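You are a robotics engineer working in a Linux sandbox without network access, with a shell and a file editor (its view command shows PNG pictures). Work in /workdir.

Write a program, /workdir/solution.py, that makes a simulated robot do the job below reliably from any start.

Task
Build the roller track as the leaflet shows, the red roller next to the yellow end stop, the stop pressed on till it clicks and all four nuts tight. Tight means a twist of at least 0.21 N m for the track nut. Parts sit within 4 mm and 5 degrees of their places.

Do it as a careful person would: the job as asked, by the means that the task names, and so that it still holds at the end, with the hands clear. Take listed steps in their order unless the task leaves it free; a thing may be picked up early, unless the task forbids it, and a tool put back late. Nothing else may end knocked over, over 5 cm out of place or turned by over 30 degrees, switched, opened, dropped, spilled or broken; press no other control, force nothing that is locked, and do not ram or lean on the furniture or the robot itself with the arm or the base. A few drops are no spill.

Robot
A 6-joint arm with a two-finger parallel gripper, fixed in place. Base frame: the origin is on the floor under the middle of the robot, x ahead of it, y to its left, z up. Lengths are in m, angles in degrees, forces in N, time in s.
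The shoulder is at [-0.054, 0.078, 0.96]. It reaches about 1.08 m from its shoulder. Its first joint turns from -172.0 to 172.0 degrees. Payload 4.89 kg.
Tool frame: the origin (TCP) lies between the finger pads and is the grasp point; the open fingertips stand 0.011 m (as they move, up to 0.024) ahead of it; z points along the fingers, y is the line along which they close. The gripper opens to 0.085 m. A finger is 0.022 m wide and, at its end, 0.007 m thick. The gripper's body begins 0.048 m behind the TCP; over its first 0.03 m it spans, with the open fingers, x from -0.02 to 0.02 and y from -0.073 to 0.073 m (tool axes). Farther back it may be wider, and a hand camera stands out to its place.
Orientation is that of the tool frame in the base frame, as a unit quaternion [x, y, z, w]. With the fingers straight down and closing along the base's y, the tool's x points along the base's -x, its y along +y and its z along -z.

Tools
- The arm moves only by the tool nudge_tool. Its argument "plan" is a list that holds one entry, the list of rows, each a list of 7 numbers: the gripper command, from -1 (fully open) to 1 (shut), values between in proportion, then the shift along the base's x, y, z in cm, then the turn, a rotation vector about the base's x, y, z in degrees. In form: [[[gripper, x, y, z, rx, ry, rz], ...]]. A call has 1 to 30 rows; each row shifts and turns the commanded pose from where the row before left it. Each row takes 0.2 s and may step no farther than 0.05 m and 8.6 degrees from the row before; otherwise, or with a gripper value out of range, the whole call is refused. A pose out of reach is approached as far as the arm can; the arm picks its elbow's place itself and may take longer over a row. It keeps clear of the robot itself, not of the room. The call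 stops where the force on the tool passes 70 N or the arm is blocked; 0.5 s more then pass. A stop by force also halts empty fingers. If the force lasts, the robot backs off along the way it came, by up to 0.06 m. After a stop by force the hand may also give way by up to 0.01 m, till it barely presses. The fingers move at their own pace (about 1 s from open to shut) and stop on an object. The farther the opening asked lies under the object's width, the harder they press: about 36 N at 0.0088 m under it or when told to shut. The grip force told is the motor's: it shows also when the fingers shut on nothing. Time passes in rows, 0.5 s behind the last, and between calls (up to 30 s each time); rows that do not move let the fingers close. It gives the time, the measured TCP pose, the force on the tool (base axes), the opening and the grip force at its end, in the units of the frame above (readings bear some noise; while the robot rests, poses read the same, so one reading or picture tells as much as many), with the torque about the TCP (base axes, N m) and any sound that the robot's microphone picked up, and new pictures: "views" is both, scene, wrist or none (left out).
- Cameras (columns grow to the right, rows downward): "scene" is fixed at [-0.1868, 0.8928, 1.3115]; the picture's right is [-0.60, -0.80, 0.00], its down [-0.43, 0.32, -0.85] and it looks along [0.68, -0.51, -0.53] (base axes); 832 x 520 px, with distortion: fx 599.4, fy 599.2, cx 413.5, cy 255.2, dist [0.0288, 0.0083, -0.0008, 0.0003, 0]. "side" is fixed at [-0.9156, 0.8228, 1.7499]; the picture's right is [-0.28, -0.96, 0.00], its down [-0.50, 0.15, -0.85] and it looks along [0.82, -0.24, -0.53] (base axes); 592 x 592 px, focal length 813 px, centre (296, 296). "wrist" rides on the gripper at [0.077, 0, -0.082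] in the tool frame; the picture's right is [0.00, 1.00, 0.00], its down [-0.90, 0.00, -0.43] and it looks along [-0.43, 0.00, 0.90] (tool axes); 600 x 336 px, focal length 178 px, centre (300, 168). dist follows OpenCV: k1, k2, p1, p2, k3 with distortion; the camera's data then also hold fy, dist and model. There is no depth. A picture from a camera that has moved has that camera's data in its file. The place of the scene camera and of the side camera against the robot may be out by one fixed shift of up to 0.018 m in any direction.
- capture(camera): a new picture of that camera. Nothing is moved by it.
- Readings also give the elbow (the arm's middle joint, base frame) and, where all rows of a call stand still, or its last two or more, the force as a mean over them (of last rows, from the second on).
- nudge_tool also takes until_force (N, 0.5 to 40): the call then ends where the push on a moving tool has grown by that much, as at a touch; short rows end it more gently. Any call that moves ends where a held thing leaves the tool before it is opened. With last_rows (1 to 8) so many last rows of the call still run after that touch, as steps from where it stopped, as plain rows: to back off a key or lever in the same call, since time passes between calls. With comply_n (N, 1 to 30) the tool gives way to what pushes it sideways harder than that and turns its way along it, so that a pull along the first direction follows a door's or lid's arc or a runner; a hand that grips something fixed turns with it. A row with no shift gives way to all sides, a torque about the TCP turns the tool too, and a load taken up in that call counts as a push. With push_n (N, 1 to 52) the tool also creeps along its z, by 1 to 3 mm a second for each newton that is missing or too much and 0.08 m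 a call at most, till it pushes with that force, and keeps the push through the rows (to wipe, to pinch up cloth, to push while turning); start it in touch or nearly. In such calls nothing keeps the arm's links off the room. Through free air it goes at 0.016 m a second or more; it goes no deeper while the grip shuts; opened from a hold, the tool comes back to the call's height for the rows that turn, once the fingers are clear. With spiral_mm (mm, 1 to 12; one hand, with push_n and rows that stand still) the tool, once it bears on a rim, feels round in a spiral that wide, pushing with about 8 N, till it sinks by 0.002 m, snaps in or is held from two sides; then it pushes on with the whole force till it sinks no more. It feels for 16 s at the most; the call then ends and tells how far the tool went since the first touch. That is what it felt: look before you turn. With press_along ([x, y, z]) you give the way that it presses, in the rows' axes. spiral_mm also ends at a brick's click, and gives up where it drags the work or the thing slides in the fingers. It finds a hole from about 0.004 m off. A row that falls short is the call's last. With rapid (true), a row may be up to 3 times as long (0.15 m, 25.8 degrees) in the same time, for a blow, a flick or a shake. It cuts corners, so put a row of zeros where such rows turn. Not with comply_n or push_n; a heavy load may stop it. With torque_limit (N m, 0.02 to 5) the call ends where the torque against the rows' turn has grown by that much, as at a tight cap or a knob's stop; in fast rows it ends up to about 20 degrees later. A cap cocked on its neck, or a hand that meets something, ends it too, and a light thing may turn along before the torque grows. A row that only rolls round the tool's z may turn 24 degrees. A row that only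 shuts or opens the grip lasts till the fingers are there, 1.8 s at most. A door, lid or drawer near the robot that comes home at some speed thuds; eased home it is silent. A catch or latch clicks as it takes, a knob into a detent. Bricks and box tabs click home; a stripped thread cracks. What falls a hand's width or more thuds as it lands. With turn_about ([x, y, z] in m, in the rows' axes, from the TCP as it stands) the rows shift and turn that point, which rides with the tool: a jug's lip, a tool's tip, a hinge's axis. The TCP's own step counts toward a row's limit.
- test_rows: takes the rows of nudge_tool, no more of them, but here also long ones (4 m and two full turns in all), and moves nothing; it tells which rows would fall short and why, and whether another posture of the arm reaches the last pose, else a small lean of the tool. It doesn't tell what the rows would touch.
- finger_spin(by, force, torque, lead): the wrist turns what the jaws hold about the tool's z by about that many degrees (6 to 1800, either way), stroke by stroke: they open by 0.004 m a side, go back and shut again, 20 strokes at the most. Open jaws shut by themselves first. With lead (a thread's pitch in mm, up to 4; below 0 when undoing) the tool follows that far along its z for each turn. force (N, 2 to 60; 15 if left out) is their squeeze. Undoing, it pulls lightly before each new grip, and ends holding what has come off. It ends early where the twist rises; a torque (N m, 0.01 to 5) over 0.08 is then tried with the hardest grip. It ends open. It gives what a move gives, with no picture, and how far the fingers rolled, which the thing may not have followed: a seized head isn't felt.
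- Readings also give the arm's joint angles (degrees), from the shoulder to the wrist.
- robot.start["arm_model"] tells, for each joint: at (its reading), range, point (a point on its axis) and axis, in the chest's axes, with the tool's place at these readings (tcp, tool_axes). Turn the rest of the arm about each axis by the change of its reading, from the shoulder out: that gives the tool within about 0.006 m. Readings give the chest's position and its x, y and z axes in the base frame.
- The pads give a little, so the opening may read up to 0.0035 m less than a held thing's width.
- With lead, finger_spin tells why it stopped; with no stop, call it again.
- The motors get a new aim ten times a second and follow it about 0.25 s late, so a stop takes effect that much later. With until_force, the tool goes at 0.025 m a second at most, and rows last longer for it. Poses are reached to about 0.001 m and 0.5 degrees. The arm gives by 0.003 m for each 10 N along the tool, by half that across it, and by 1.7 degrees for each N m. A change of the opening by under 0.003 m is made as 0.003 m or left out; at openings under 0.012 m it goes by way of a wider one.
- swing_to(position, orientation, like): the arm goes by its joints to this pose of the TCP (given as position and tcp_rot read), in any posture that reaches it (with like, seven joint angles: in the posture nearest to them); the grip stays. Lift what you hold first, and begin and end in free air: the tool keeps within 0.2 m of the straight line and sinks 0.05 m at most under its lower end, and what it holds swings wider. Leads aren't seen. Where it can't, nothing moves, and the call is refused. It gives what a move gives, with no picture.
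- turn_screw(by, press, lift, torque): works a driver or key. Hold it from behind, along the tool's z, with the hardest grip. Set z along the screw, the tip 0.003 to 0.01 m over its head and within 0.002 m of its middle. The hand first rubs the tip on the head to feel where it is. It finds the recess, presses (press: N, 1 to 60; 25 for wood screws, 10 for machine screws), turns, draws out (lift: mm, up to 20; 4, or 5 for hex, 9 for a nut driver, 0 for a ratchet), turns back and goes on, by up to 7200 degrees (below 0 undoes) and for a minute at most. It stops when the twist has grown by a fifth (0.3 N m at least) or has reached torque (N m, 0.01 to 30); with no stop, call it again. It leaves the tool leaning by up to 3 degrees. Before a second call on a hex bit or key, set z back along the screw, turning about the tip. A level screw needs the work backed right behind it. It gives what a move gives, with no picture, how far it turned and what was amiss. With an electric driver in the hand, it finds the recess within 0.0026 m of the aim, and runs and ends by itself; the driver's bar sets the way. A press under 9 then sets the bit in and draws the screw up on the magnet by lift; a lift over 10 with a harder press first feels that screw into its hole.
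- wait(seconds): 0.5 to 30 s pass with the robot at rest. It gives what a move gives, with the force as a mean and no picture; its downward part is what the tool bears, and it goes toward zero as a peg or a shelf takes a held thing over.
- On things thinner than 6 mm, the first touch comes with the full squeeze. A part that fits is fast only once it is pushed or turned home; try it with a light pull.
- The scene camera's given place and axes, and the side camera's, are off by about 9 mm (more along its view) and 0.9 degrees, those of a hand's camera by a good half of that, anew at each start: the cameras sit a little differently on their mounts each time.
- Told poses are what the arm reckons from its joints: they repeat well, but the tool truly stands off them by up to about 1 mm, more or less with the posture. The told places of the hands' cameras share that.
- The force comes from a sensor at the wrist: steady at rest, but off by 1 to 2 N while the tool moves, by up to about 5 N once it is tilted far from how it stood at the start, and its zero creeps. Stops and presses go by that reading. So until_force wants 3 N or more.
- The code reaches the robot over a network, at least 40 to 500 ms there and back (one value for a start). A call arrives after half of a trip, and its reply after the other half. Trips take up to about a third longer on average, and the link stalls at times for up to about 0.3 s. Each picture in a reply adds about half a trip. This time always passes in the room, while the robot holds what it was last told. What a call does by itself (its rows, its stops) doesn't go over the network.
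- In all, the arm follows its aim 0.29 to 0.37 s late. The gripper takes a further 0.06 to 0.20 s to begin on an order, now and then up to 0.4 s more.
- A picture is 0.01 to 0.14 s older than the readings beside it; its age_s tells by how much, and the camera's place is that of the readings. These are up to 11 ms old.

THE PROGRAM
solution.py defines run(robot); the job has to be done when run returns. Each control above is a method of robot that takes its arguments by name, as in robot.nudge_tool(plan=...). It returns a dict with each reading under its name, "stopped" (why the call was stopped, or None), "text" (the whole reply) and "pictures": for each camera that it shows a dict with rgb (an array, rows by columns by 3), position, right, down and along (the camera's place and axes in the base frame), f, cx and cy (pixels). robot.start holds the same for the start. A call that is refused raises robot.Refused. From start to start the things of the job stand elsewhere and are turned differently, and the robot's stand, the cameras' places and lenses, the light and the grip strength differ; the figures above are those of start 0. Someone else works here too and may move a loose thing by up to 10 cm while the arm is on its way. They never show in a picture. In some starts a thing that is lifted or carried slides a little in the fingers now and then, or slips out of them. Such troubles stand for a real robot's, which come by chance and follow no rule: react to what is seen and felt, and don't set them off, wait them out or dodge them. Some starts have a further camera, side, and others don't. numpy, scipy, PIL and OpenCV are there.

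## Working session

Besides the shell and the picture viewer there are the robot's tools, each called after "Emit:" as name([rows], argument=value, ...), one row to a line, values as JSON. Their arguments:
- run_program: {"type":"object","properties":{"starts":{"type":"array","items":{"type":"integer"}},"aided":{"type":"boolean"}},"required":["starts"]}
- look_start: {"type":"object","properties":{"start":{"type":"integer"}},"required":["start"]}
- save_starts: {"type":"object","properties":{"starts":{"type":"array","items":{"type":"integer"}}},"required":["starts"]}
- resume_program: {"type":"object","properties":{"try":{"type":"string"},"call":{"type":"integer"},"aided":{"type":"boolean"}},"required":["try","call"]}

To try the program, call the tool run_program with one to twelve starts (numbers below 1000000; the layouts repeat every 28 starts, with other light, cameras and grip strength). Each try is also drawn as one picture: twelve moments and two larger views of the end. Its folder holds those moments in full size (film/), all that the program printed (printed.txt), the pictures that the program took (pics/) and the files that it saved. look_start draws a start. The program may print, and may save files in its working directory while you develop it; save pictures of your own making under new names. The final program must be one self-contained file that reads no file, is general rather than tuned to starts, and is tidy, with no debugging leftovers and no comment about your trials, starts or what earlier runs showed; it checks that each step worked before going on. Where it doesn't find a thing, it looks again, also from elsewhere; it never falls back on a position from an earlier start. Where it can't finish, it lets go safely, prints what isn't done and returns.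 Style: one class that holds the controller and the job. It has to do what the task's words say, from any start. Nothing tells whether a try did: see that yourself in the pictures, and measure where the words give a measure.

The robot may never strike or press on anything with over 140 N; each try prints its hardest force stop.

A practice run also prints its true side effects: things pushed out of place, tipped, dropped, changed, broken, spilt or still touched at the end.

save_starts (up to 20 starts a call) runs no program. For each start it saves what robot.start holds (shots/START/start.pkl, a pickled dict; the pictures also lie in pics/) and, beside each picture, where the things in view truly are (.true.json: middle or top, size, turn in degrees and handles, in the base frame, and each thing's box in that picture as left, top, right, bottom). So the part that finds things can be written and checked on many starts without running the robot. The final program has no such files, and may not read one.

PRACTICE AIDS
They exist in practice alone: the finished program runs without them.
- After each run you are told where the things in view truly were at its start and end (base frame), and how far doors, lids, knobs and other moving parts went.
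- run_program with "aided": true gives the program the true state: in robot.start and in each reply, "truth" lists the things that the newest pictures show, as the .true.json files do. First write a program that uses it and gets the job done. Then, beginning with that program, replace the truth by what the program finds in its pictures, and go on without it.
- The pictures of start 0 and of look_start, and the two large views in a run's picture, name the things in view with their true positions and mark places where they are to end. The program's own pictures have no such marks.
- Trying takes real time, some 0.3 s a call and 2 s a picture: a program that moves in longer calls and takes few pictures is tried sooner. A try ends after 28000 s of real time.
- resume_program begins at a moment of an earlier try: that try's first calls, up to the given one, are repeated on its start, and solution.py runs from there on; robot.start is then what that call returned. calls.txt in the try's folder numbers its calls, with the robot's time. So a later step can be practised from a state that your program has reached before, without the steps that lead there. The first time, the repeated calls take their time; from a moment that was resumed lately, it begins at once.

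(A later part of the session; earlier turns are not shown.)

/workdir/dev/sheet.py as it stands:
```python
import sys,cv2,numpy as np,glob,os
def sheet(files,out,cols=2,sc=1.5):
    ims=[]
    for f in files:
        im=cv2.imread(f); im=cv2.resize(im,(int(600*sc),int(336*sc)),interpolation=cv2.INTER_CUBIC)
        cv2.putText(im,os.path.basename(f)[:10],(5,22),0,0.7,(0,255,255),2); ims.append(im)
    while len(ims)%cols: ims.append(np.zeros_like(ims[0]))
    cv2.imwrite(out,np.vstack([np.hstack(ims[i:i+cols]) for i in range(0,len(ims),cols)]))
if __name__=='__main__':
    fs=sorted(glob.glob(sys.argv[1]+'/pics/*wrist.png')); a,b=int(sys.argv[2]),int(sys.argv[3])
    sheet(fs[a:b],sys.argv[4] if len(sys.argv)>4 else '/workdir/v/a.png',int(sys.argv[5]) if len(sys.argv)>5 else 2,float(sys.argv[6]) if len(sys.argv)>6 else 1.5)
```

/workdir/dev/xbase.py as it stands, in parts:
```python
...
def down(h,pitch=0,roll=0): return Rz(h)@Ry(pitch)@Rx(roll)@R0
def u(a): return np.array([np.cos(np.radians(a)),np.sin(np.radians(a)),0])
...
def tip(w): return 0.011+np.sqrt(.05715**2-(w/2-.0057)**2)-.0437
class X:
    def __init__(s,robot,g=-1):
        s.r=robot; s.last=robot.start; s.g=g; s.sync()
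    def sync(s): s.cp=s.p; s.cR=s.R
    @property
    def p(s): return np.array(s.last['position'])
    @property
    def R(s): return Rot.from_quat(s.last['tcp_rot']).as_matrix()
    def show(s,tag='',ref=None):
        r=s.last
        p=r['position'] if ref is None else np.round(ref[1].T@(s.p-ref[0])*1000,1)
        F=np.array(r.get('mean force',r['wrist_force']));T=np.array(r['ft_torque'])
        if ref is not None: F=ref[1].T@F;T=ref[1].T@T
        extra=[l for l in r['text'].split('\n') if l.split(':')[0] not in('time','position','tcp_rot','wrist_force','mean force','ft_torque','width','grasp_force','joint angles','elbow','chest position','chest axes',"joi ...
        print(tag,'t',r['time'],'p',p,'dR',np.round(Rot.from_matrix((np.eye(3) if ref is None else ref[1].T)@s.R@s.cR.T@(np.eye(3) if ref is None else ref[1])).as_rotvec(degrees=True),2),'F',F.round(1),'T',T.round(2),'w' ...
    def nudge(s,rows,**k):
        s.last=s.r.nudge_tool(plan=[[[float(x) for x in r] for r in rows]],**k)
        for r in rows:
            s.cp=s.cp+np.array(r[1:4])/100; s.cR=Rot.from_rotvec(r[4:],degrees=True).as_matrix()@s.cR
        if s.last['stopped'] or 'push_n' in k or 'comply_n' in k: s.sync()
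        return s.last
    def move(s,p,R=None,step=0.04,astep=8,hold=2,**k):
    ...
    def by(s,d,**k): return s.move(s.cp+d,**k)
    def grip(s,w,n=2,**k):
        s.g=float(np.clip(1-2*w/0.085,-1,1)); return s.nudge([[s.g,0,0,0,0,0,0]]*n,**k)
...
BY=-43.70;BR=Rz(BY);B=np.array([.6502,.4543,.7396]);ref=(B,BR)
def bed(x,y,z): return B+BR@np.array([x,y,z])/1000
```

```bash
cd /workdir; R=$(ls -d runs/* | tail -1); cat $R/printed.txt; python3 dev/sheet.py $R 1 13 v/a.png 3 1
```

```text
open t 5.7 p [0.7838, 0.2848, 0.8898] dR [ 0.21  0.1  -0.11] F [-0.4  0.6  0.2] T [-0.08 -0.03 -0.01] w 0.0752 0.0 stop None []
open t 7.3 p [0.7838, 0.2848, 0.8898] dR [ 0.21  0.1  -0.11] F [-0.4  0.7  0.2] T [-0.09 -0.13 -0.02] w 0.0653 0.1 stop None []
open t 8.9 p [0.7838, 0.2848, 0.8898] dR [ 0.21  0.1  -0.11] F [-0.4  0.7  0.2] T [-0.07 -0.06 -0.02] w 0.0551 0.2 stop None []
open t 10.5 p [0.7838, 0.2848, 0.8898] dR [ 0.21  0.1  -0.11] F [-0.4  0.7  0.2] T [-0.12 -0.03 -0.02] w 0.0452 0.0 stop None []
open t 12.1 p [0.7838, 0.2848, 0.8898] dR [ 0.21  0.1  -0.11] F [-0.4  0.7  0.2] T [-0.06 -0.09 -0.01] w 0.0323 0.1 stop None []
down t 14.5 p [0.7841, 0.2848, 0.7762] dR [ 0.21  0.1  -0.11] F [0.2 0.4 0.4] T [ 0.01  0.   -0.01] w 0.0323 0.0 stop None []
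grip t 16.3 p [0.7841, 0.2848, 0.7764] dR [ 0.1   0.05 -0.11] F [0.3 0.1 0.9] T [-0.16  0.07 -0.03] w 0.0201 35.5 stop None []
lift t 18.1 p [0.7836, 0.2847, 0.8759] dR [ 0.21  0.1  -0.11] F [-0.4  0.2 -3.5] T [ 0.03 -0.02 -0.01] w 0.0201 35.7 stop None []
weigh t 20.7 p [0.7836, 0.2847, 0.8759] dR [ 0.21  0.1  -0.11] F [-0.2  0.1 -4. ] T [-0.03 -0.03  0.  ] w 0.0201 36.2 stop None []
over t 24.5 p [ -0.4 -88.8 124.2] dR [0.17 0.19 0.16] F [-0.5  0.1 -3.9] T [-0.05  0.02 -0.02] w 0.0201 35.6 stop None []
hover t 25.8 p [ -0.4 -88.6  98.1] dR [ 0.15 -0.06  0.12] F [-0.3  0.4 -3.8] T [-0.07 -0.06  0.01] w 0.0201 35.7 stop None []
at 0 0 t 27.3 p [ -0.4 -88.5  97.8] dR [ 0.15 -0.06  0.12] F [-0.4  0.1 -3.6] T [ 0.01 -0.04  0.01] w 0.0201 35.8 stop None []
   in t 30.8 p [ -0.3 -88.8  86.4] dR [ 0.15 -0.06  0.12] F [ 0.1  0.3 -3.4] T [0.02 0.03 0.  ] w 0.0201 36.0 stop None []
   w t 32.4 p [ -0.3 -88.8  86.5] dR [ 0.15 -0.06  0.12] F [ 0.2  0.3 -3.3] T [-0.06  0.07  0.  ] w 0.0201 36.0 stop None []
   out t 34.1 p [ -0.3 -89.   98.7] dR [ 0.15 -0.06  0.12] F [-0.1  0.4 -3.6] T [ 0.    0.   -0.03] w 0.0201 35.9 stop None []
at 0 0.7 t 35.5 p [ -0.4 -87.8  97.4] dR [ 0.15 -0.06  0.12] F [-0.4  0.2 -3.7] T [-0.   -0.06 -0.03] w 0.0201 35.8 stop None []
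   in t 39.1 p [ -0.2 -88.2  87. ] dR [ 0.15 -0.06  0.12] F [-0.2  0.4 -3.2] T [0.04 0.01 0.  ] w 0.0201 35.9 stop None []
   w t 40.7 p [ -0.2 -88.2  87.1] dR [ 0.15 -0.06  0.12] F [-0.1  0.3 -3.2] T [-0.06 -0.01  0.  ] w 0.0201 35.6 stop None []
   out t 42.4 p [ -0.1 -87.9  98.3] dR [ 0.15 -0.06  0.12] F [-0.7  0.  -3.9] T [ 0.03 -0.08 -0.03] w 0.0201 36.0 stop None []
at 0 -0.7 t 43.8 p [  0.1 -89.8  98. ] dR [ 0.15 -0.06  0.12] F [-0.4  0.3 -3.9] T [-0.02 -0.07 -0.01] w 0.0201 35.6 stop None []
   in t 47.4 p [ -0.9 -89.1  86.9] dR [-0. -0. -0.] F [-0.8  3.4 -2.4] T [-0.02 -0.09 -0.01] w 0.0201 36.4 stop stopped in row 14: the force on the tool changed by as much as was asked; the commanded pose now lies on the row's line, as far along as the tool got ["stopped in row 14: the force on the tool changed by as much as was asked; the commanded pose now lies on the row's line, as far along as the tool got"]
   w t 49.0 p [ -0.7 -89.   87.7] dR [-0. -0. -0.] F [-0.6  0.5 -3.5] T [-0.04 -0.09 -0.02] w 0.0201 36.0 stop None []
   out t 50.8 p [  0.2 -88.8  98.9] dR [-0.17 -0.19  0.01] F [-0.4 -0.  -4. ] T [ 0.02 -0.06 -0.01] w 0.0201 36.1 stop None []
at 0 1.4 t 52.1 p [  0.2 -86.7  98.2] dR [-0.17 -0.19  0.01] F [-0.3 -0.2 -4.1] T [ 0.07 -0.04 -0.02] w 0.0201 35.4 stop None []
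   in t 55.7 p [  0.  -87.1  87. ] dR [-0.06 -0.15  0.12] F [ 0.2 -0.1 -3.4] T [-0.02  0.04  0.01] w 0.0201 35.9 stop None []
   w t 57.3 p [  0.  -87.1  87. ] dR [-0.06 -0.15  0.12] F [ 0.2 -0.1 -3.5] T [0.02 0.06 0.  ] w 0.0201 36.2 stop None []
   out t 59.0 p [  0.2 -86.8  99.1] dR [-0.13 -0.3   0.01] F [-0.2  0.1 -4.1] T [-0.   -0.03 -0.02] w 0.0201 35.7 stop None []
at 0 -1.4 t 60.4 p [  0.6 -89.2  98.5] dR [-0.13 -0.3   0.01] F [-0.3  0.1 -3.8] T [-0.03 -0.04 -0.01] w 0.0201 36.2 stop None []
   in t 64.0 p [  0.8 -88.9  88.2] dR [ 0.09 -0.21  0.01] F [-0.1  2.8 -2.7] T [ 0.1   0.04 -0.01] w 0.0201 35.9 stop None []
   w t 65.6 p [  0.9 -88.8  88.1] dR [ 0.09 -0.21  0.01] F [-0.1  2.9 -2.6] T [0.05 0.01 0.02] w 0.0201 35.6 stop None []
   out t 67.3 p [ -0.  -89.4  98.9] dR [-0.17 -0.19  0.01] F [-0.1  0.4 -4. ] T [-0.01  0.01 -0.03] w 0.0201 35.8 stop None []
at 1 0 t 68.7 p [  0.9 -88.4  98.6] dR [-0.17 -0.19  0.01] F [-0.2  0.3 -3.9] T [-0.04 -0.03 -0.01] w 0.0201 36.0 stop None []
   in t 70.8 p [  0.7 -88.1  94.5] dR [-0. -0. -0.] F [-0.9  0.5 -3.7] T [-0.05 -0.02 -0.01] w 0.0201 35.8 stop stopped in row 8: the force on the tool changed by as much as was asked; the commanded pose now lies on the row's line, as far along as the tool got ["stopped in row 8: the force on the tool changed by as much as was asked; the commanded pose now lies on the row's line, as far along as the tool got"]
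   w t 72.4 p [  0.7 -87.9  94.8] dR [-0. -0. -0.] F [-2.4  0.3 -3.3] T [-0.03 -0.04 -0.06] w 0.0201 35.8 stop None []
   out t 73.8 p [  1.8 -87.5  98.5] dR [-0.17 -0.19  0.01] F [-0.5  0.3 -4.1] T [ 0.04 -0.07 -0.02] w 0.0201 35.9 stop None []
at -1 0 t 75.2 p [ -0.3 -87.7  97.2] dR [-0.17 -0.19  0.01] F [-0.3  0.3 -4. ] T [-0.04 -0.05 -0.01] w 0.0201 35.7 stop None []
   in t 78.7 p [ -0.3 -87.6  86.3] dR [-0.17 -0.19  0.01] F [-0.1  0.3 -3.6] T [-0.02 -0.07  0.  ] w 0.0201 36.2 stop None []
   w t 80.3 p [ -0.3 -87.6  86.3] dR [-0.17 -0.19  0.01] F [-0.2  0.3 -3.6] T [-0.   -0.03 -0.01] w 0.0201 35.4 stop None []
   out t 82.0 p [ -0.4 -87.6  99.1] dR [-0.17 -0.19  0.01] F [-0.4 -0.  -4. ] T [-0.02 -0.07 -0.04] w 0.0201 35.5 stop None []
at 2 0 t 83.5 p [  2.7 -87.9  97.4] dR [-0.17 -0.19  0.01] F [-0.3  0.3 -3.6] T [-0.01 -0.04 -0.02] w 0.0201 35.9 stop None []
   in t 85.5 p [  2.8 -87.9  94.9] dR [0. 0. 0.] F [-0.6 -0.4 -1.9] T [ 0.07 -0.24 -0.03] w 0.0201 35.8 stop stopped in row 7: the force on the tool changed by as much as was asked; the commanded pose now lies on the row's line, as far along as the tool got ["stopped in row 7: the force on the tool changed by as much as was asked; the commanded pose now lies on the row's line, as far along as the tool got"]
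   w t 87.0 p [  2.9 -87.8  95. ] dR [-0.04  0.11 -0.  ] F [-0.5 -0.4 -2.2] T [ 0.06 -0.19 -0.03] w 0.0201 35.5 stop None []
   out t 88.4 p [  2.  -88.   98.1] dR [0.25 0.6  0.01] F [-0.3 -0.2 -3.7] T [ 0.03 -0.02 -0.01] w 0.0201 35.8 stop None []
at -2 0 t 89.8 p [ -2.2 -88.3  97.1] dR [0.19 0.45 0.01] F [ 0.   0.2 -3.3] T [ 0.04 -0.1  -0.04] w 0.0201 35.6 stop None []
   in t 91.7 p [ -2.1 -88.1  95. ] dR [ 0.  0. -0.] F [-0.1  0.4 -1.7] T [-0.02 -0.21 -0.01] w 0.0201 36.1 stop stopped in row 7: the force on the tool changed by as much as was asked; the commanded pose now lies on the row's line, as far along as the tool got ["stopped in row 7: the force on the tool changed by as much as was asked; the commanded pose now lies on the row's line, as far along as the tool got"]
   w t 93.2 p [ -2.1 -88.   95.1] dR [ 0.  0. -0.] F [-0.3  0.3 -2. ] T [-0.05 -0.23 -0.02] w 0.0201 35.9 stop None []
   out t 94.6 p [ -1.9 -88.2  98. ] dR [0.25 0.6  0.01] F [-0.1  0.5 -3.7] T [-0.13 -0.01 -0.02] w 0.0201 35.8 stop None []
at 0 2.1 t 96.0 p [  0.  -85.7  96.7] dR [0.25 0.6  0.01] F [-0.2 -0.  -3.7] T [ 0.01 -0.07 -0.01] w 0.0201 35.6 stop None []
   in t 97.9 p [ -0.2 -85.8  94.9] dR [ 0.  0. -0.] F [-0.6 -0.1 -2.1] T [ 0.06 -0.11 -0.02] w 0.0201 35.7 stop stopped in row 6: the force on the tool changed by as much as was asked; the commanded pose now lies on the row's line, as far along as the tool got ["stopped in row 6: the force on the tool changed by as much as was asked; the commanded pose now lies on the row's line, as far along as the tool got"]
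   w t 99.5 p [ -0.2 -85.8  94.9] dR [ 0.  0. -0.] F [-0.5 -0.2 -2.6] T [ 0.04 -0.07 -0.01] w 0.0201 35.5 stop None []
   out t 100.8 p [ -0.5 -85.6  97.8] dR [-0.34  0.23  0.01] F [-0.4  0.  -3.9] T [-0.01 -0.06 -0.04] w 0.0201 36.0 stop None []
at 0 -2.1 t 102.2 p [  0.3 -89.6  97.7] dR [-0.34  0.23  0.01] F [-0.1  0.2 -3.9] T [-0.01 -0.01  0.  ] w 0.0201 35.8 stop None []
   in t 104.2 p [  0.2 -89.4  93.9] dR [-0. -0.  0.] F [-0.1  1.  -3.7] T [ 0.02 -0.05 -0.12] w 0.0201 35.5 stop stopped in row 7: the force on the tool changed by as much as was asked; the commanded pose now lies on the row's line, as far along as the tool got ["stopped in row 7: the force on the tool changed by as much as was asked; the commanded pose now lies on the row's line, as far along as the tool got"]
   w t 105.8 p [  0.2 -89.3  94.2] dR [ 0.11  0.04 -0.04] F [-0.3  0.9 -3.7] T [-0.03 -0.07 -0.08] w 0.0201 35.7 stop None []
   out t 107.2 p [ -0.5 -90.5  97.8] dR [0.17 0.19 0.27] F [-0.1 -0.1 -3.9] T [-0.01  0.05  0.  ] w 0.0201 36.2 stop None []
at 0 3 t 108.5 p [  0.1 -84.9  97.6] dR [0.17 0.19 0.27] F [-0.3 -0.1 -4.1] T [ 0.06 -0.07 -0.01] w 0.0201 35.8 stop None []
   in t 110.3 p [ -0.  -85.1  94.8] dR [ 0.  0. -0.] F [ 0.6 -0.1 -2.5] T [ 0.02  0.18 -0.01] w 0.0201 35.8 stop stopped in row 6: the force on the tool changed by as much as was asked; the commanded pose now lies on the row's line, as far along as the tool got ["stopped in row 6: the force on the tool changed by as much as was asked; the commanded pose now lies on the row's line, as far along as the tool got"]
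   w t 111.9 p [ -0.  -85.1  94.9] dR [ 0.04 -0.11 -0.  ] F [ 0.1 -0.2 -2.6] T [0.03 0.15 0.  ] w 0.0201 36.0 stop None []
   out t 113.3 p [  0.1 -85.   98.5] dR [ 0.32 -0.49 -0.2 ] F [-0.3  0.1 -4. ] T [ 0.02 -0.05 -0.03] w 0.0201 35.6 stop None []
at 0 -3 t 114.7 p [ -0.2 -91.4  97.1] dR [ 0.32 -0.49 -0.09] F [-0.   0.3 -3.4] T [0.02 0.08 0.  ] w 0.0201 36.1 stop None []
   in t 116.6 p [ -0.1 -91.1  94.9] dR [ 0. -0. -0.] F [ 0.2  0.4 -1.6] T [ 0.01  0.25 -0.02] w 0.0201 36.0 stop stopped in row 7: the force on the tool changed by as much as was asked; the commanded pose now lies on the row's line, as far along as the tool got ["stopped in row 7: the force on the tool changed by as much as was asked; the commanded pose now lies on the row's line, as far along as the tool got"]
   w t 118.2 p [ -0.1 -91.1  95.1] dR [ 0.04 -0.11  0.11] F [ 0.2  0.3 -2. ] T [-0.01  0.21 -0.01] w 0.0201 35.7 stop None []
   out t 119.6 p [ -0.4 -91.   97.9] dR [-0.21 -0.7  -0.09] F [-0.2  0.1 -3.8] T [-0.02 -0.02 -0.02] w 0.0201 35.4 stop None []
```

View /workdir/v/a.png

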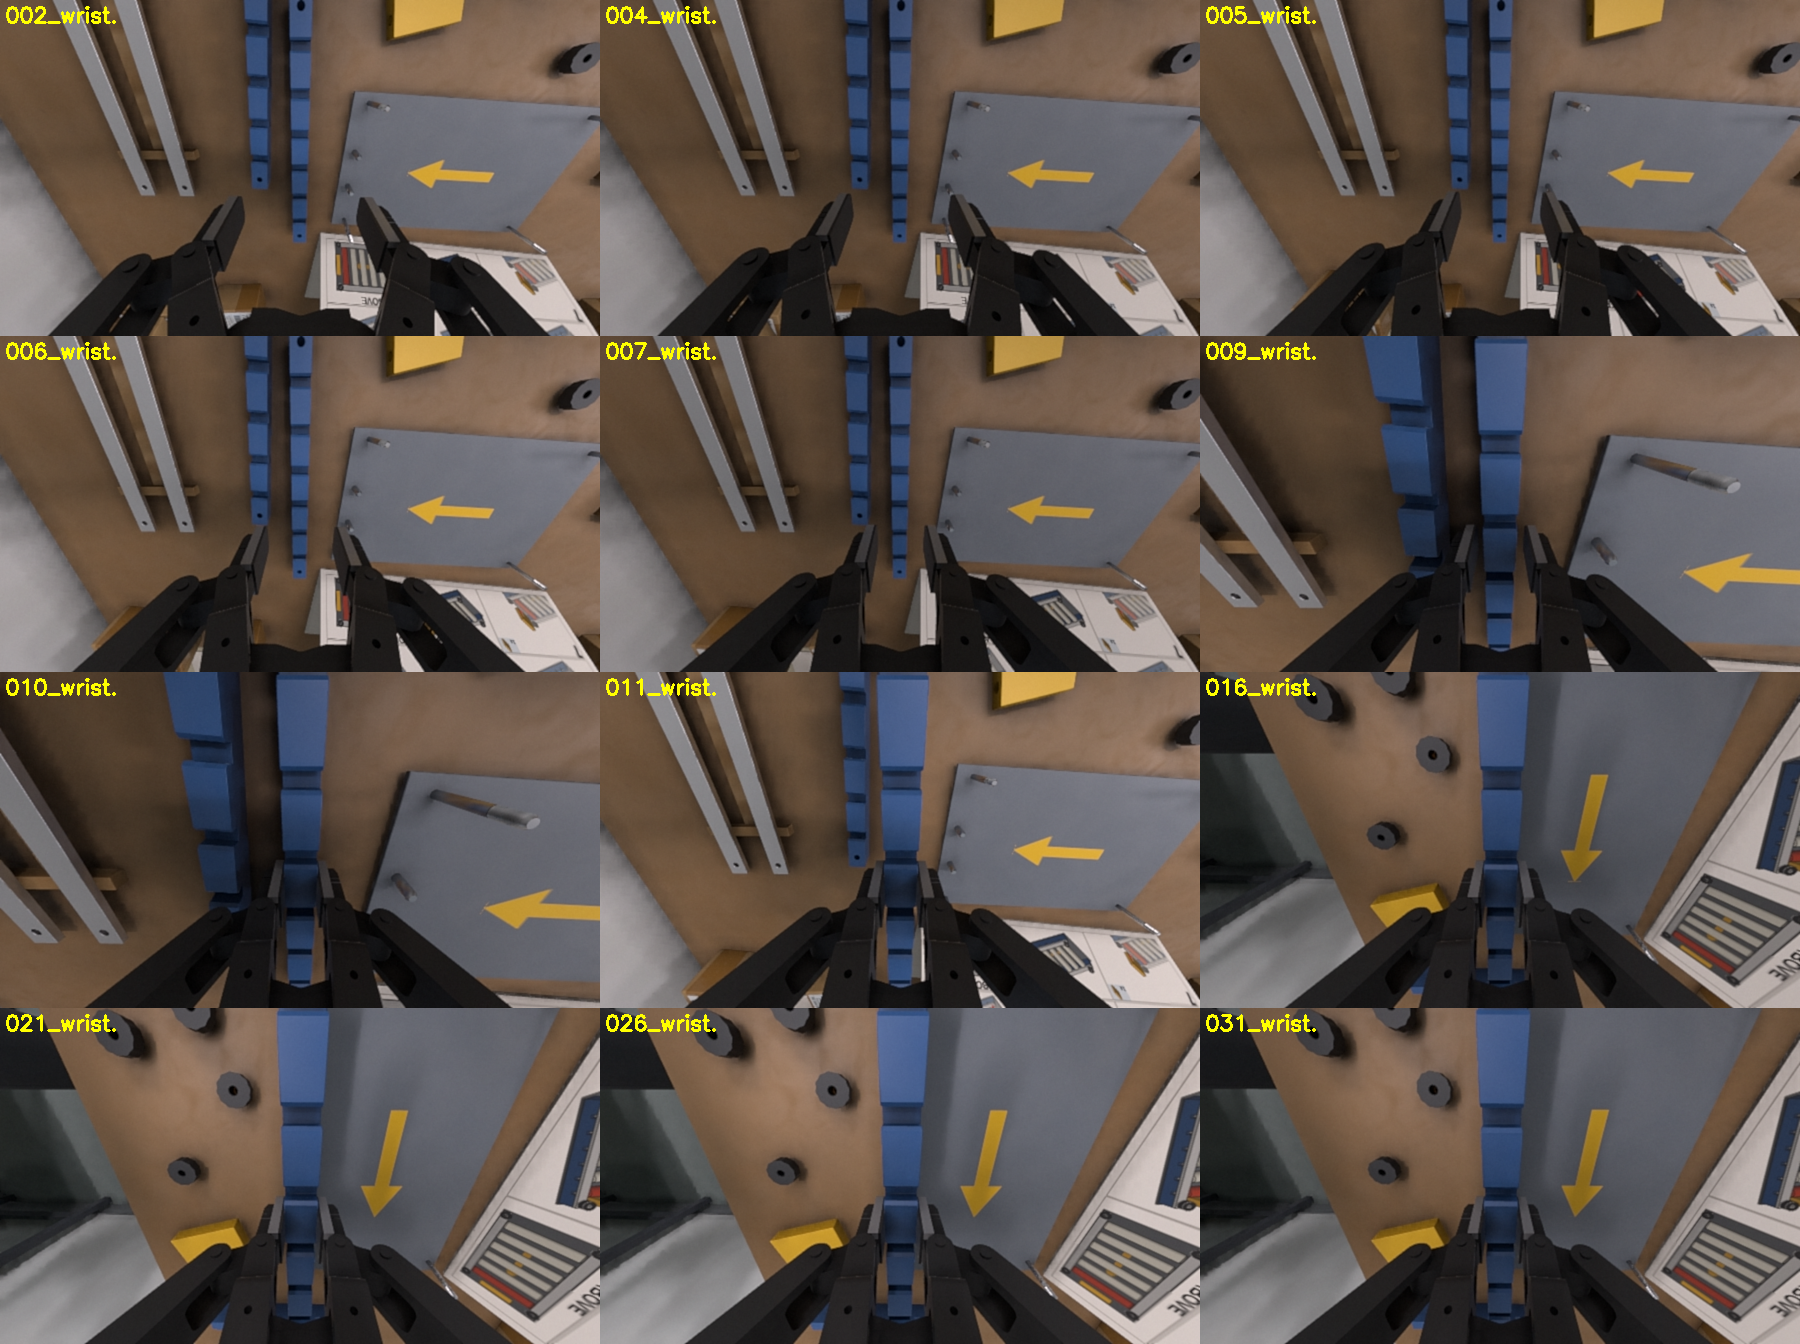

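```bash
cd /workdir; python3 - <<'E'
s=open('dev/xbase.py').read()
s=s.replace("'stop',r['stopped'],extra,flush=True)","'STOP' if r['stopped'] else '',[e[:150] for e in extra if not e.startswith('stopped in row')],file=LOG,flush=True)").replace("class X:","LOG=open('log.txt','w')\nclass X:")
open('dev/xbase.py','w').write(s)
E
cat dev/xbase.py > solution.py; cat >> solution.py <<'E'
def run(robot):
    x=X(robot)
    def pick(c,h,w,zt,wo):
        c=np.array([c[0],c[1],.7396])
        x.move([*x.cp[:2],max(x.cp[2],.89)],hold=0)
        x.g=1-2*wo/.085
        x.move(c+Z*.15,down(h))
        x.move(c+Z*(zt+tip(w)),down(h),step=.02);x.show('down')
        x.grip(0);x.show('grip')
        x.by(Z*.1,views='wrist');x.show('lift')
    def place(px,py,h,zhover,zend,wo,f=8):
        x.move(bed(px,py,zhover+30),down(h));x.move(bed(px,py,zhover),down(h),views='wrist');x.show('hover',ref)
        x.move(bed(px,py,zend),down(h),step=.003,until_force=f);x.show('in',ref)
        x.last=robot.wait(seconds=1);x.show('   w',ref)
        x.grip(wo);x.show('open',ref)
        x.by(Z*.07,step=.02,views='wrist');x.show('up',ref)
    t=tip(.02)*1000
    for c,h,y in [((.7847,.2856),49.5,-88),((.7527,.1838),45.2,88)]:
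        pick(c,h,.02,.012,.032); place(0,y,BY,58+12+t+3,8+12+t-3,.032)
    t=tip(.028)*1000
    for i,k in enumerate([3,2,1,-1,-2,0]):
        c=np.array([.3246,.6662,0])+u(-52.6)*.043*k
        pick(c,37.4,.028,.012,.035); place(-107.5+43*i,0,BY+90,38+4-8+t+12,32-8+t-4,.035,4)
    t=tip(.02)*1000
    for c,y in [((.8562,.1217),-88),((.8986,.0851),88)]:
        c=np.array([*c,0])-u(49.19)*.055
        pick(c,49.19,.02,.0125,.032); place(-55,y,BY,58+.5+t+3,38+.5+t-3,.028,6)
    t=tip(.028)*1000
    pick((.442,.4225),45,.028,.005,.04)
    x.move(bed(-136,-88,58+5+t+30),down(45));x.move(bed(-136,-88,58+5+t+3),down(45),views='wrist');x.show('hover',ref)
    x.by(-Z*.012,step=.001,until_force=4,views='wrist');x.show('on',ref)
    x.last=robot.wait(seconds=1);x.show('   w',ref)
    x.last=robot.finger_spin(by=720,lead=1,torque=0.3);x.show('spin',ref);print(x.last['text'],file=LOG);x.sync()
    robot.capture(camera='wrist')
E
```

```text
(no output)
```

Emit:
run_program(starts=[0])

```text
start 0: the program ran to its end; ended at 299 s after 121 calls; force stops 0; side effects: none; picture: runs/007_start0/film.png
truly, at the start (base frame, m): track bed middle [0.651, 0.454, 0.769], turned -44.0 degrees; side rail middle [0.785, 0.285, 0.755], turned 49.0 degrees; keeper bar middle [0.857, 0.122, 0.755], turned 49.0 degrees; side rail middle [0.753, 0.184, 0.755], turned 45.0 degrees; keeper bar middle [0.899, 0.085, 0.755], turned 49.0 degrees; track roller middle [0.351, 0.632, 0.76], turned -53.0 degrees; track roller middle [0.377, 0.598, 0.76], turned -53.0 degrees; track roller middle [0.404, 0.564, 0.76], turned -53.0 degrees; track roller middle [0.273, 0.734, 0.76], turned -53.0 degrees; track roller middle [0.299, 0.7, 0.76], turned -53.0 degrees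; brake roller middle [0.325, 0.666, 0.76], turned -53.0 degrees; track nut middle [0.442, 0.422, 0.748], turned -175.0 degrees; track nut middle [0.413, 0.367, 0.748], turned 21.0 degrees; track nut middle [0.507, 0.302, 0.748], turned -45.0 degrees; track nut middle [0.496, 0.401, 0.748], turned -24.0 degrees; end stop middle [0.594, 0.234, 0.749], turned 152.0 degrees
truly, at the end (base frame, m): track bed middle [0.651, 0.454, 0.769], turned -44.0 degrees; side rail middle [0.589, 0.391, 0.763], turned -44.0 degrees; keeper bar middle [0.589, 0.391, 0.781], turned -44.0 degrees; side rail middle [0.711, 0.519, 0.763], turned -44.0 degrees; keeper bar middle [0.71, 0.519, 0.801], turned -44.0 degrees; track roller middle [0.635, 0.469, 0.772], turned -44.0 degrees; track roller middle [0.605, 0.501, 0.772], turned -44.0 degrees; track roller middle [0.573, 0.529, 0.772], turned -44.0 degrees; track roller middle [0.697, 0.409, 0.772], turned -44.0 degrees; track roller middle [0.666, 0.44, 0.772], turned -44.0 degrees; brake roller middle [0.728, 0.381, 0.772], turned -44.0 degrees; track nut middle [0.492, 0.484, 0.796], turned -178.0 degrees; track nut middle [0.413, 0.367, 0.748], turned 21.0 degrees; track nut middle [0.507, 0.302, 0.748], turned -45.0 degrees; track nut middle [0.496, 0.401, 0.748], turned -24.0 degrees; end stop middle [0.594, 0.234, 0.749], turned 152.0 degrees
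```

```bash
cd /workdir; R=$(ls -d runs/* | tail -1); cat $R/log.txt | grep -v -E '^(up|open|down)'; tail -5 $R/calls.txt; cp $R/film.png v/a.png
```

```text
grip t 9.2 p [0.7842, 0.2845, 0.7762] dR [ 0.15 -0.06 -0.06] F [0.2 0.4 0.3] T [-0.02 -0.11  0.01] w 0.0201 35.8  []
lift t 11.0 p [0.7836, 0.2846, 0.8759] dR [ 0.15 -0.06  0.04] F [-0.3  0.4 -3.7] T [-0.06  0.05 -0.01] w 0.0201 35.7  []
hover t 15.9 p [ -0.7 -88.7  97. ] dR [0.21 0.09 0.16] F [ 0.1  0.4 -3.8] T [-0.04  0.02  0.03] w 0.0201 36.5  []
in t 21.1 p [ -0.7 -88.5  44.6] dR [-0.  0.  0.] F [-0.3  0.5  3.6] T [-0.   -0.1   0.01] w 0.0201 35.7 STOP []
   w t 22.6 p [ -0.6 -88.4  44.6] dR [-0.  0.  0.] F [-0.2 -0.  -2.1] T [-0.05  0.04  0.  ] w 0.0201 35.2  []
grip t 34.6 p [0.7528, 0.1843, 0.7756] dR [ 0.06  0.15 -0.17] F [0.4 0.3 0.7] T [ 0.03 -0.09  0.  ] w 0.0201 35.7  []
lift t 36.4 p [0.753, 0.1844, 0.876] dR [ 0.06  0.15 -0.17] F [-0.5  0.3 -3.8] T [-0.07  0.03 -0.02] w 0.0201 35.9  []
hover t 41.3 p [-0.  88.3 97.9] dR [-0.15  0.06 -0.09] F [ 0.1  0.4 -3.9] T [-0.03  0.06  0.03] w 0.0201 36.2  []
in t 46.3 p [ 0.5 88.4 44.1] dR [-0.15  0.06 -0.09] F [-0.1 -0.5 -0.8] T [ 0.01 -0.01  0.01] w 0.0201 35.7  []
   w t 47.9 p [ 0.5 88.4 44.1] dR [-0.15  0.06 -0.09] F [-0.  -0.3  0.1] T [0.01 0.01 0.01] w 0.0201 36.2  []
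grip t 59.5 p [0.4032, 0.5643, 0.7774] dR [0.22 0.07 0.16] F [0.2 0.2 1.1] T [-0.03  0.04  0.  ] w 0.0281 36.1  []
lift t 61.2 p [0.4029, 0.5642, 0.8772] dR [0.22 0.07 0.16] F [-0.1 -0.2 -0.9] T [ 0.07  0.06 -0.04] w 0.0281 35.7  []
hover t 64.8 p [-107.8    0.3   71.9] dR [0.09 0.21 0.01] F [-0.1  0.4 -1. ] T [ 0.01 -0.04 -0.01] w 0.0281 35.7  []
in t 67.5 p [-107.7    1.1   49.8] dR [-0. -0. -0.] F [-0.2  0.5  0.6] T [ 0.11 -0.04 -0.02] w 0.0281 36.1 STOP []
   w t 69.1 p [-107.7    1.    49.8] dR [-0. -0. -0.] F [-0.1  0.2  0.2] T [-0.   -0.03  0.03] w 0.0281 35.9  []
grip t 79.7 p [0.3767, 0.5983, 0.7753] dR [0.07 0.15 0.16] F [0.2 0.4 0.9] T [-0.05 -0.03  0.01] w 0.0277 35.5  []
lift t 81.4 p [0.3763, 0.5982, 0.8751] dR [0.07 0.15 0.16] F [-0.4 -0.  -0.7] T [-0.03 -0.08 -0.01] w 0.0277 35.8  []
hover t 85.3 p [-64.3   0.1  69.7] dR [ 0.02 -0.26 -0.14] F [-0.3  0.5 -1. ] T [-0.06 -0.07 -0.02] w 0.0277 35.5  []
in t 88.0 p [-64.6   0.5  47.5] dR [-0. -0.  0.] F [ 0.2  0.4 -0.7] T [-0.02 -0.07  0.04] w 0.0277 35.7 STOP []
   w t 89.5 p [-64.6   0.5  47.6] dR [ 0.   -0.   -0.11] F [0.1 0.  0.4] T [ 0.05 -0.07  0.  ] w 0.0277 35.7  []
grip t 100.5 p [0.3506, 0.6321, 0.776] dR [0.18 0.18 0.05] F [0.  0.4 0.8] T [-0.01  0.01 -0.01] w 0.0277 36.1  []
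lift t 102.3 p [0.3506, 0.6319, 0.876] dR [0.11 0.04 0.05] F [-0.4 -0.1 -0.6] T [-0.05  0.02 -0.02] w 0.0277 36.3  []
hover t 106.6 p [-22.    0.1  70.5] dR [-0.27  0.24  0.11] F [-0.   0.6 -0.9] T [-0.03 -0.01 -0.01] w 0.0277 35.4  []
in t 109.3 p [-21.9  -0.3  48.4] dR [0. 0. 0.] F [-0.4 -0.3  2.3] T [-0.31 -0.05 -0.03] w 0.0277 35.9 STOP []
   w t 110.9 p [-21.8  -0.2  48.4] dR [0. 0. 0.] F [-0.3  0.   0.5] T [ 0.07 -0.06 -0.01] w 0.0277 35.6  []
grip t 122.5 p [0.2986, 0.7003, 0.7757] dR [-0.11 -0.04 -0.06] F [-0.3 -0.1  0.9] T [-0.01 -0.13 -0.02] w 0.0281 35.4  []
lift t 124.2 p [0.2985, 0.6999, 0.876] dR [-0.11 -0.04 -0.06] F [-0.2 -0.1 -0.9] T [-0.03 -0.03 -0.02] w 0.0281 36.0  []
hover t 129.2 p [21.6  0.4 70.3] dR [ 0.    0.   -0.25] F [ 0.1  0.5 -0.7] T [ 0.    0.03 -0.01] w 0.0281 36.1  []
in t 131.9 p [21.2  0.2 47.9] dR [0. 0. 0.] F [-0.5 -0.9  5.4] T [-0.08  0.02 -0.03] w 0.0277 35.6 STOP []
   w t 133.5 p [21.2  0.2 47.9] dR [0. 0. 0.] F [0.  0.  0.4] T [0.1  0.03 0.  ] w 0.0277 35.8  []
grip t 145.5 p [0.2734, 0.7352, 0.7763] dR [0.18 0.18 0.05] F [0.1 0.1 0.6] T [ 0.05 -0.02  0.02] w 0.0277 35.7  []
lift t 147.2 p [0.273, 0.7349, 0.8756] dR [0.18 0.18 0.05] F [-0.2 -0.2 -0.7] T [-0.03 -0.05 -0.04] w 0.0277 35.6  []
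hover t 152.6 p [65.1  0.6 70.1] dR [-0.21  0.09  0.01] F [ 0.2  0.3 -1. ] T [ 0.01 -0.03  0.  ] w 0.0277 35.4  []
in t 155.2 p [64.5  0.9 48.8] dR [ 0.  0. -0.] F [0.4 0.5 0.2] T [ 0.1   0.01 -0.01] w 0.0277 36.0 STOP []
   w t 156.8 p [64.5  0.9 48.8] dR [ 0.  0. -0.] F [ 0.2 -0.3  0.4] T [ 0.11  0.08 -0.01] w 0.0277 35.1  []
grip t 168.6 p [0.3239, 0.6663, 0.7759] dR [0.   0.   0.05] F [ 0.6 -0.6  0.9] T [ 0.12 -0.09 -0.06] w 0.0277 36.2  []
lift t 170.3 p [0.3237, 0.6661, 0.8753] dR [0.   0.   0.05] F [-0.1 -0.2 -0.8] T [ 0.01  0.02 -0.02] w 0.0277 35.9  []
hover t 175.5 p [107.3  -0.4  69.6] dR [-0.17  0.2  -0.14] F [ 0.2  0.6 -1.2] T [-0.04  0.    0.02] w 0.0277 35.5  []
in t 178.0 p [1.071e+02 1.000e-01 4.870e+01] dR [0. 0. 0.] F [ 0.3 -0.1  0. ] T [ 0.06 -0.01 -0.03] w 0.0277 35.0 STOP []
   w t 179.6 p [1.071e+02 1.000e-01 4.880e+01] dR [-0.05 -0.11  0.  ] F [ 0.1  0.1 -0.2] T [0.09 0.01 0.  ] w 0.0277 35.9  []
grip t 190.9 p [0.8198, 0.08, 0.7772] dR [-0.16 -0.2   0.1 ] F [ 0.4 -0.   1.1] T [ 0.03  0.04 -0.01] w 0.0201 35.6  []
lift t 192.7 p [0.8196, 0.0803, 0.8763] dR [-0.21 -0.1   0.1 ] F [-0.1 -0.4 -0.9] T [ 0.03  0.03 -0.01] w 0.0201 36.1  []
hover t 197.6 p [-56.1 -88.1  86.8] dR [-0.13  0.32  0.16] F [ 0.5  0.3 -0.6] T [ 0.    0.16 -0.03] w 0.0201 35.9  []
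in t 200.0 p [-55.4 -88.2  69.8] dR [-0.  0.  0.] F [-0.1  0.5  1.2] T [ 0.02 -0.13 -0.03] w 0.0201 35.6 STOP []
   w t 201.6 p [-55.4 -88.2  69.8] dR [-0.  0.  0.] F [0.4 0.2 1. ] T [-0.02 -0.09 -0.01] w 0.0201 35.8  []
grip t 213.8 p [0.862, 0.0441, 0.7765] dR [-0.1  -0.05 -0.16] F [ 0.2 -0.1  0.5] T [ 0.04 -0.03 -0.02] w 0.0201 36.1  []
lift t 215.5 p [0.8622, 0.0441, 0.8764] dR [-0.2   0.16 -0.16] F [-0.1 -0.2 -0.6] T [ 0.06  0.02 -0.01] w 0.0201 36.1  []
hover t 221.2 p [-56.7  88.   85.8] dR [0.11 0.04 0.01] F [ 0.2  0.5 -0.8] T [ 0.01  0.05 -0.01] w 0.0201 35.9  []
in t 222.7 p [-56.7  88.1  82.9] dR [ 0.  0. -0.] F [0.4 0.8 1.2] T [-0.04  0.1  -0.05] w 0.0201 35.7 STOP []
   w t 224.2 p [-56.8  88.1  82.9] dR [ 0.  0. -0.] F [0.3 0.5 0.7] T [-0.03  0.04 -0.03] w 0.0201 35.8  []
grip t 236.2 p [0.4426, 0.4223, 0.769] dR [-0.11 -0.04 -0.33] F [ 0.3 -0.2  0.8] T [ 0.03  0.01 -0.01] w 0.0277 35.5  []
lift t 237.9 p [0.4426, 0.4223, 0.869] dR [-0.11 -0.04 -0.33] F [-0.4 -0.6  0.5] T [ 0.07 -0.01 -0.02] w 0.0277 35.9  []
hover t 241.1 p [-135.7  -88.    90.4] dR [-0.05 -0.1  -0.33] F [0.5 0.1 0.1] T [0.   0.04 0.  ] w 0.0277 36.5  []
on t 244.5 p [-135.5  -88.    79.6] dR [-0.  0. -0.] F [0.4 0.1 0.6] T [0.02 0.07 0.  ] w 0.0277 35.6 STOP []
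   w t 246.1 p [-135.3  -88.    79.6] dR [-0.  0. -0.] F [0.3 0.2 0.7] T [-0.05  0.08  0.  ] w 0.0277 35.8  []
spin t 299.1 p [-135.2  -87.7   78.4] dR [ 0.34 -0.65  0.26] F [ 0.1 -0.1  0.4] T [0.06 0.02 0.01] w 0.0413 0.1  ['fingers rolled: 720.0', 'strokes: 6']
time: 299.1
position: [0.4919, 0.4843, 0.818]
tcp_rot: [-0.382, 0.924, -0.005, 0.005]
wrist_force: [-0.2, -0.3, 0.2]
mean force: [-0.03, -0.13, 0.42]
ft_torque: [0.06, -0.03, 0.01]
width: 0.0413
grasp_force: 0.1
joint angles: [36.6, 33.6, 0.0, 96.8, 130.9, 90.6, -8.3]
elbow: [0.2448, 0.146, 1.3141]
chest position: [0.0003, -0.0001, 0.9599]
chest axes: [[1.0, 0.0, 0.0], [0.0, 1.0, 0.0], [0.0, 0.0, 1.0]]
fingers rolled: 720.0
strokes: 6
117 241.1 s nudge_tool
118 244.5 s nudge_tool
119 246.1 s wait
120 299.1 s finger_spin
121 299.1 s capture
```

View /workdir/v/a.png

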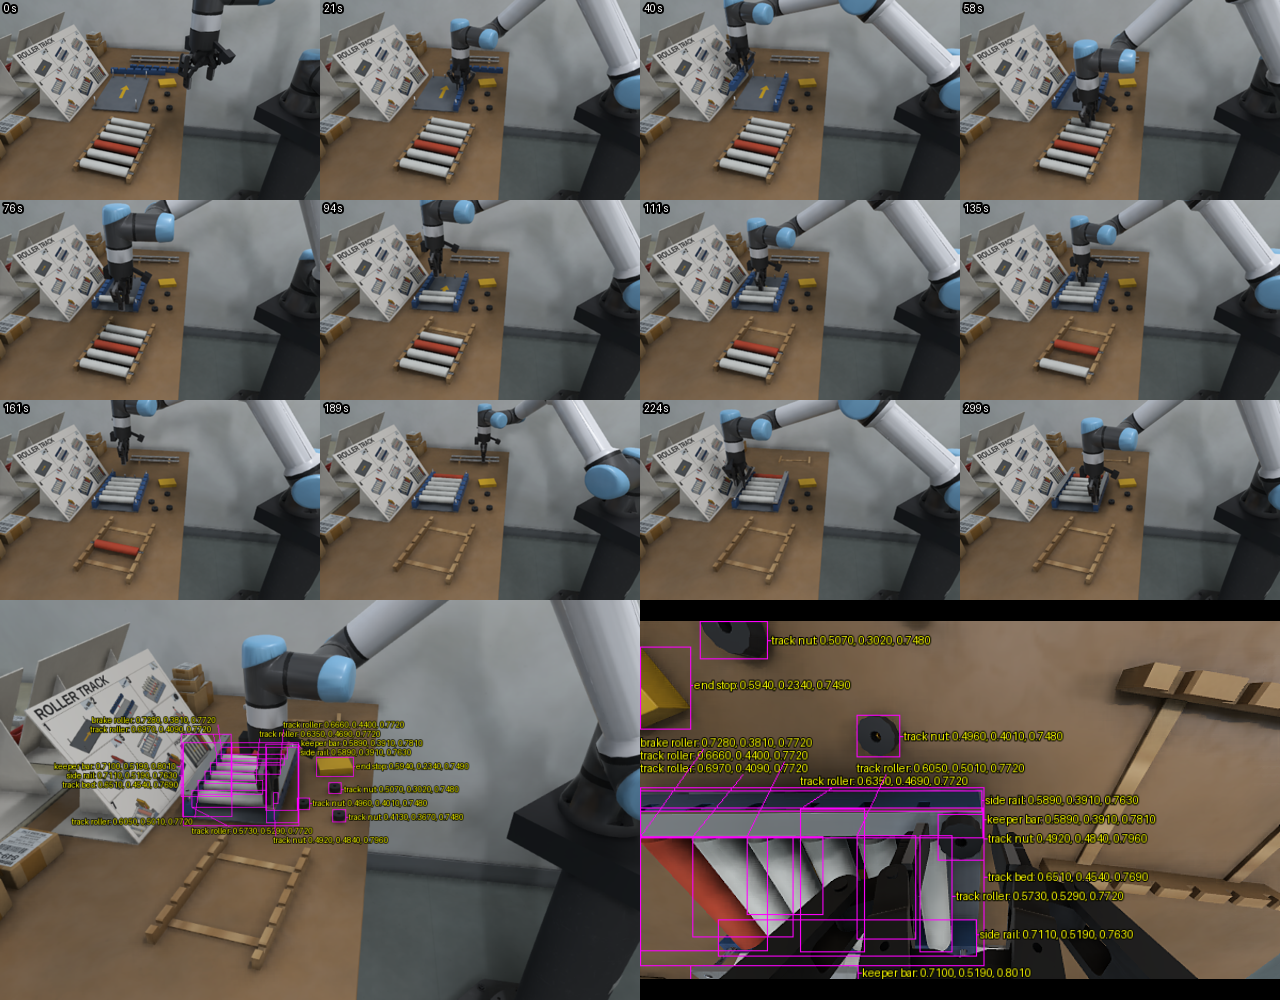

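```bash
cd /workdir; cat dev/xbase.py > solution.py; cat >> solution.py <<'E'
def run(robot):
    x=X(robot,g=1-2*.0413/.085)
    x.last=robot.finger_spin(by=1800,lead=1,torque=0.3);x.show('spin',ref);x.sync()
    x.last=robot.finger_spin(by=360,lead=1,torque=0.3);x.show('spin',ref);x.sync()
    x.grip(0,views='wrist');x.show('g',ref)
    x.last=robot.wait(seconds=1);x.show('   w',ref)
    x.nudge([[1,0,0,0,0,0,-1]]*20,torque_limit=0.3);x.show('twist',ref)
    x.last=robot.wait(seconds=1);x.show('   w',ref)
    x.grip(.04);x.show('g',ref)
    x.by(Z*.08,views='wrist')
    c=np.array([.593,.2343,.7396]);Hd=u(151.87)
    # closing axis along H, heading along W
    h=61.87;W=u(h)
    R=down(h,45)
    print(R,file=LOG)
    x.g=1-2*.08/.085
    x.move([*x.cp[:2],.92]);x.move(c+Z*.18,down(h))
    tp=c+W*0.012+Z*0.0105
    P=tp-R[:,2]*tip(.062)
    x.move(P-R[:,2]*.06,R,views='both');x.show('pre')
    x.move(P,R,step=.004,until_force=5,views='both');x.show('at')
    x.grip(0,views='wrist');x.show('grip')
    x.by(Z*.1,views='wrist');x.show('lift')
    rel=R.T@(c+Z*.009-P)
    R2=down(45,-45);spot=np.array([.50,.36,.7396])
    P2=spot+Z*.042-R2@rel
    x.move(P2+Z*.1,R2,views='both');x.show('turned')
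    x.move(P2+Z*.01,R2,step=.02,views='both')
    x.move(P2-Z*.004,R2,step=.002,until_force=4,views='both');x.show('stood')
    x.grip(.08);x.by(-R2[:,2]*.06,views='both');x.show('back')
E
```

```text
(no output)
```

Emit:
resume_program(try="runs/007_start0", call=120)

```text
start 0: the program ran to its end; ended at 433 s after 19 calls; force stops 0; side effects: none; picture: runs/008_start0/film.png
truly, at the start (base frame, m): track bed middle [0.651, 0.454, 0.769], turned -44.0 degrees; side rail middle [0.785, 0.285, 0.755], turned 49.0 degrees; keeper bar middle [0.857, 0.122, 0.755], turned 49.0 degrees; side rail middle [0.753, 0.184, 0.755], turned 45.0 degrees; keeper bar middle [0.899, 0.085, 0.755], turned 49.0 degrees; track roller middle [0.351, 0.632, 0.76], turned -53.0 degrees; track roller middle [0.377, 0.598, 0.76], turned -53.0 degrees; track roller middle [0.404, 0.564, 0.76], turned -53.0 degrees; track roller middle [0.273, 0.734, 0.76], turned -53.0 degrees; track roller middle [0.299, 0.7, 0.76], turned -53.0 degrees; brake roller middle [0.325, 0.666, 0.76], turned -53.0 degrees; track nut middle [0.442, 0.422, 0.748], turned -175.0 degrees; track nut middle [0.413, 0.367, 0.748], turned 21.0 degrees; track nut middle [0.507, 0.302, 0.748], turned -45.0 degrees; track nut middle [0.496, 0.401, 0.748], turned -24.0 degrees; end stop middle [0.594, 0.234, 0.749], turned 152.0 degrees
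truly, at the end (base frame, m): track bed middle [0.651, 0.454, 0.769], turned -44.0 degrees; side rail middle [0.589, 0.391, 0.763], turned -44.0 degrees; keeper bar middle [0.589, 0.391, 0.781], turned -44.0 degrees; side rail middle [0.711, 0.519, 0.763], turned -44.0 degrees; keeper bar middle [0.71, 0.519, 0.801], turned -44.0 degrees; track roller middle [0.635, 0.469, 0.772], turned -44.0 degrees; track roller middle [0.605, 0.501, 0.772], turned -44.0 degrees; track roller middle [0.573, 0.529, 0.772], turned -44.0 degrees; track roller middle [0.697, 0.409, 0.772], turned -44.0 degrees; track roller middle [0.666, 0.44, 0.772], turned -44.0 degrees; brake roller middle [0.728, 0.381, 0.772], turned -44.0 degrees; track nut middle [0.492, 0.484, 0.792], turned -179.0 degrees; track nut middle [0.413, 0.367, 0.748], turned 21.0 degrees; track nut middle [0.507, 0.302, 0.748], turned -45.0 degrees; track nut middle [0.496, 0.401, 0.748], turned -24.0 degrees; end stop middle [0.594, 0.234, 0.749], turned 152.0 degrees
```

```bash
cd /workdir; R=$(ls -d runs/* | tail -1); cat $R/log.txt $R/printed.txt; tail -5 $R/calls.txt; cp $R/film.png v/a.png; ls $R/pics | grep png
```

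```text
spin t 367.4 p [-135.3  -88.2   76.5] dR [ 2.0100e+00  1.4000e-01 -1.5924e+02] F [ 0.8  0.6 -0.3] T [-0.1   0.08  0.01] w 0.0413 0.1  ['fingers rolled: 1060.0', 'strokes: 7']
spin t 397.6 p [-135.4  -87.7   75.3] dR [-0.64  0.27 -0.07] F [1.  0.2 0.5] T [0.  0.1 0. ] w 0.0413 0.0  ['fingers rolled: 360.0', 'strokes: 3']
g t 399.1 p [-135.5  -87.8   75.3] dR [-0. -0. -0.] F [0.7 0.1 0.7] T [-0.02  0.15  0.01] w 0.0271 35.6  []
   w t 400.8 p [-135.5  -87.8   75.3] dR [-0. -0. -0.] F [0.6 0.  0.7] T [0.02 0.14 0.  ] w 0.0271 35.8  []
twist t 405.5 p [-135.3  -87.8   75.3] dR [ 0.35 -0.04  0.41] F [-0.4  0.6  0.1] T [ 0.05 -0.14  0.07] w 0.0271 36.1  []
   w t 407.1 p [-135.3  -87.8   75.2] dR [0.24 0.01 0.45] F [0.8 0.2 0.2] T [-0.01 -0.16  0.01] w 0.0271 35.7  []
g t 408.6 p [-135.4  -87.9   75.2] dR [ 0.2  -0.1   0.45] F [ 0.7  0.2 -0.1] T [0.04 0.09 0.01] w 0.0399 0.1  []
[[-0.33338225 -0.88188012 -0.33338225]
 [-0.62358342  0.4714737  -0.62358342]
 [ 0.70710678  0.         -0.70710678]]
pre t 413.7 p [0.501, 0.4756, 0.9109] dR [ 41.42  53.17 145.27] F [ 0.5  0.1 -0.4] T [0.   0.06 0.01] w 0.0799 0.0  ['out of reach, approached as far as the arm can: row 1 (row 1: joint 6 at its end (1 is at the shoulder); short by 0.012 m and 4.0 degrees)']
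at t 417.9 p [0.481, 0.4384, 0.8688] dR [ 41.42  53.17 145.27] F [ 0.5 -0.   0.2] T [ 0.04  0.07 -0.01] w 0.0799 0.2  []
grip t 420.2 p [0.481, 0.4384, 0.8688] dR [ 41.47  53.37 145.17] F [ 0.5 -0.   0.2] T [ 0.08  0.04 -0.02] w 0.0 28.6  []
lift t 422.0 p [0.4815, 0.4386, 0.9683] dR [ 41.47  53.37 145.17] F [ 0.4 -0.3 -0. ] T [ 0.02  0.04 -0.03] w 0.0 28.8  []
turned t 423.4 p [0.4632, 0.4525, 0.9756] dR [-57.7  -57.13 153.6 ] F [ 0.5 -0.8  0.2] T [0.11 0.05 0.01] w 0.0 28.8  ['out of reach, approached as far as the arm can: row 3 (row 3: joint 6 at its end (1 is at the shoulder); short by 0.015 m and 8.0 degrees)']
stood t 428.4 p [0.4634, 0.452, 0.8714] dR [-57.7  -57.13 153.6 ] F [ 0.2 -0.9  0.8] T [0.18 0.01 0.02] w 0.0 28.9  []
back t 432.4 p [0.433, 0.4226, 0.9138] dR [-57.7  -57.13 153.6 ] F [-0.  -1.2  0.3] T [0.09 0.08 0.01] w 0.0799 0.1  []
135 423.4 s nudge_tool
136 425.6 s nudge_tool
137 428.4 s nudge_tool
138 430.9 s nudge_tool
139 432.4 s nudge_tool
158_wrist.png
163_wrist.png
166_scene.png
166_wrist.png
167_scene.png
167_wrist.png
168_wrist.png
169_wrist.png
170_scene.png
170_wrist.png
171_scene.png
171_wrist.png
172_scene.png
172_wrist.png
174_scene.png
174_wrist.png
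```

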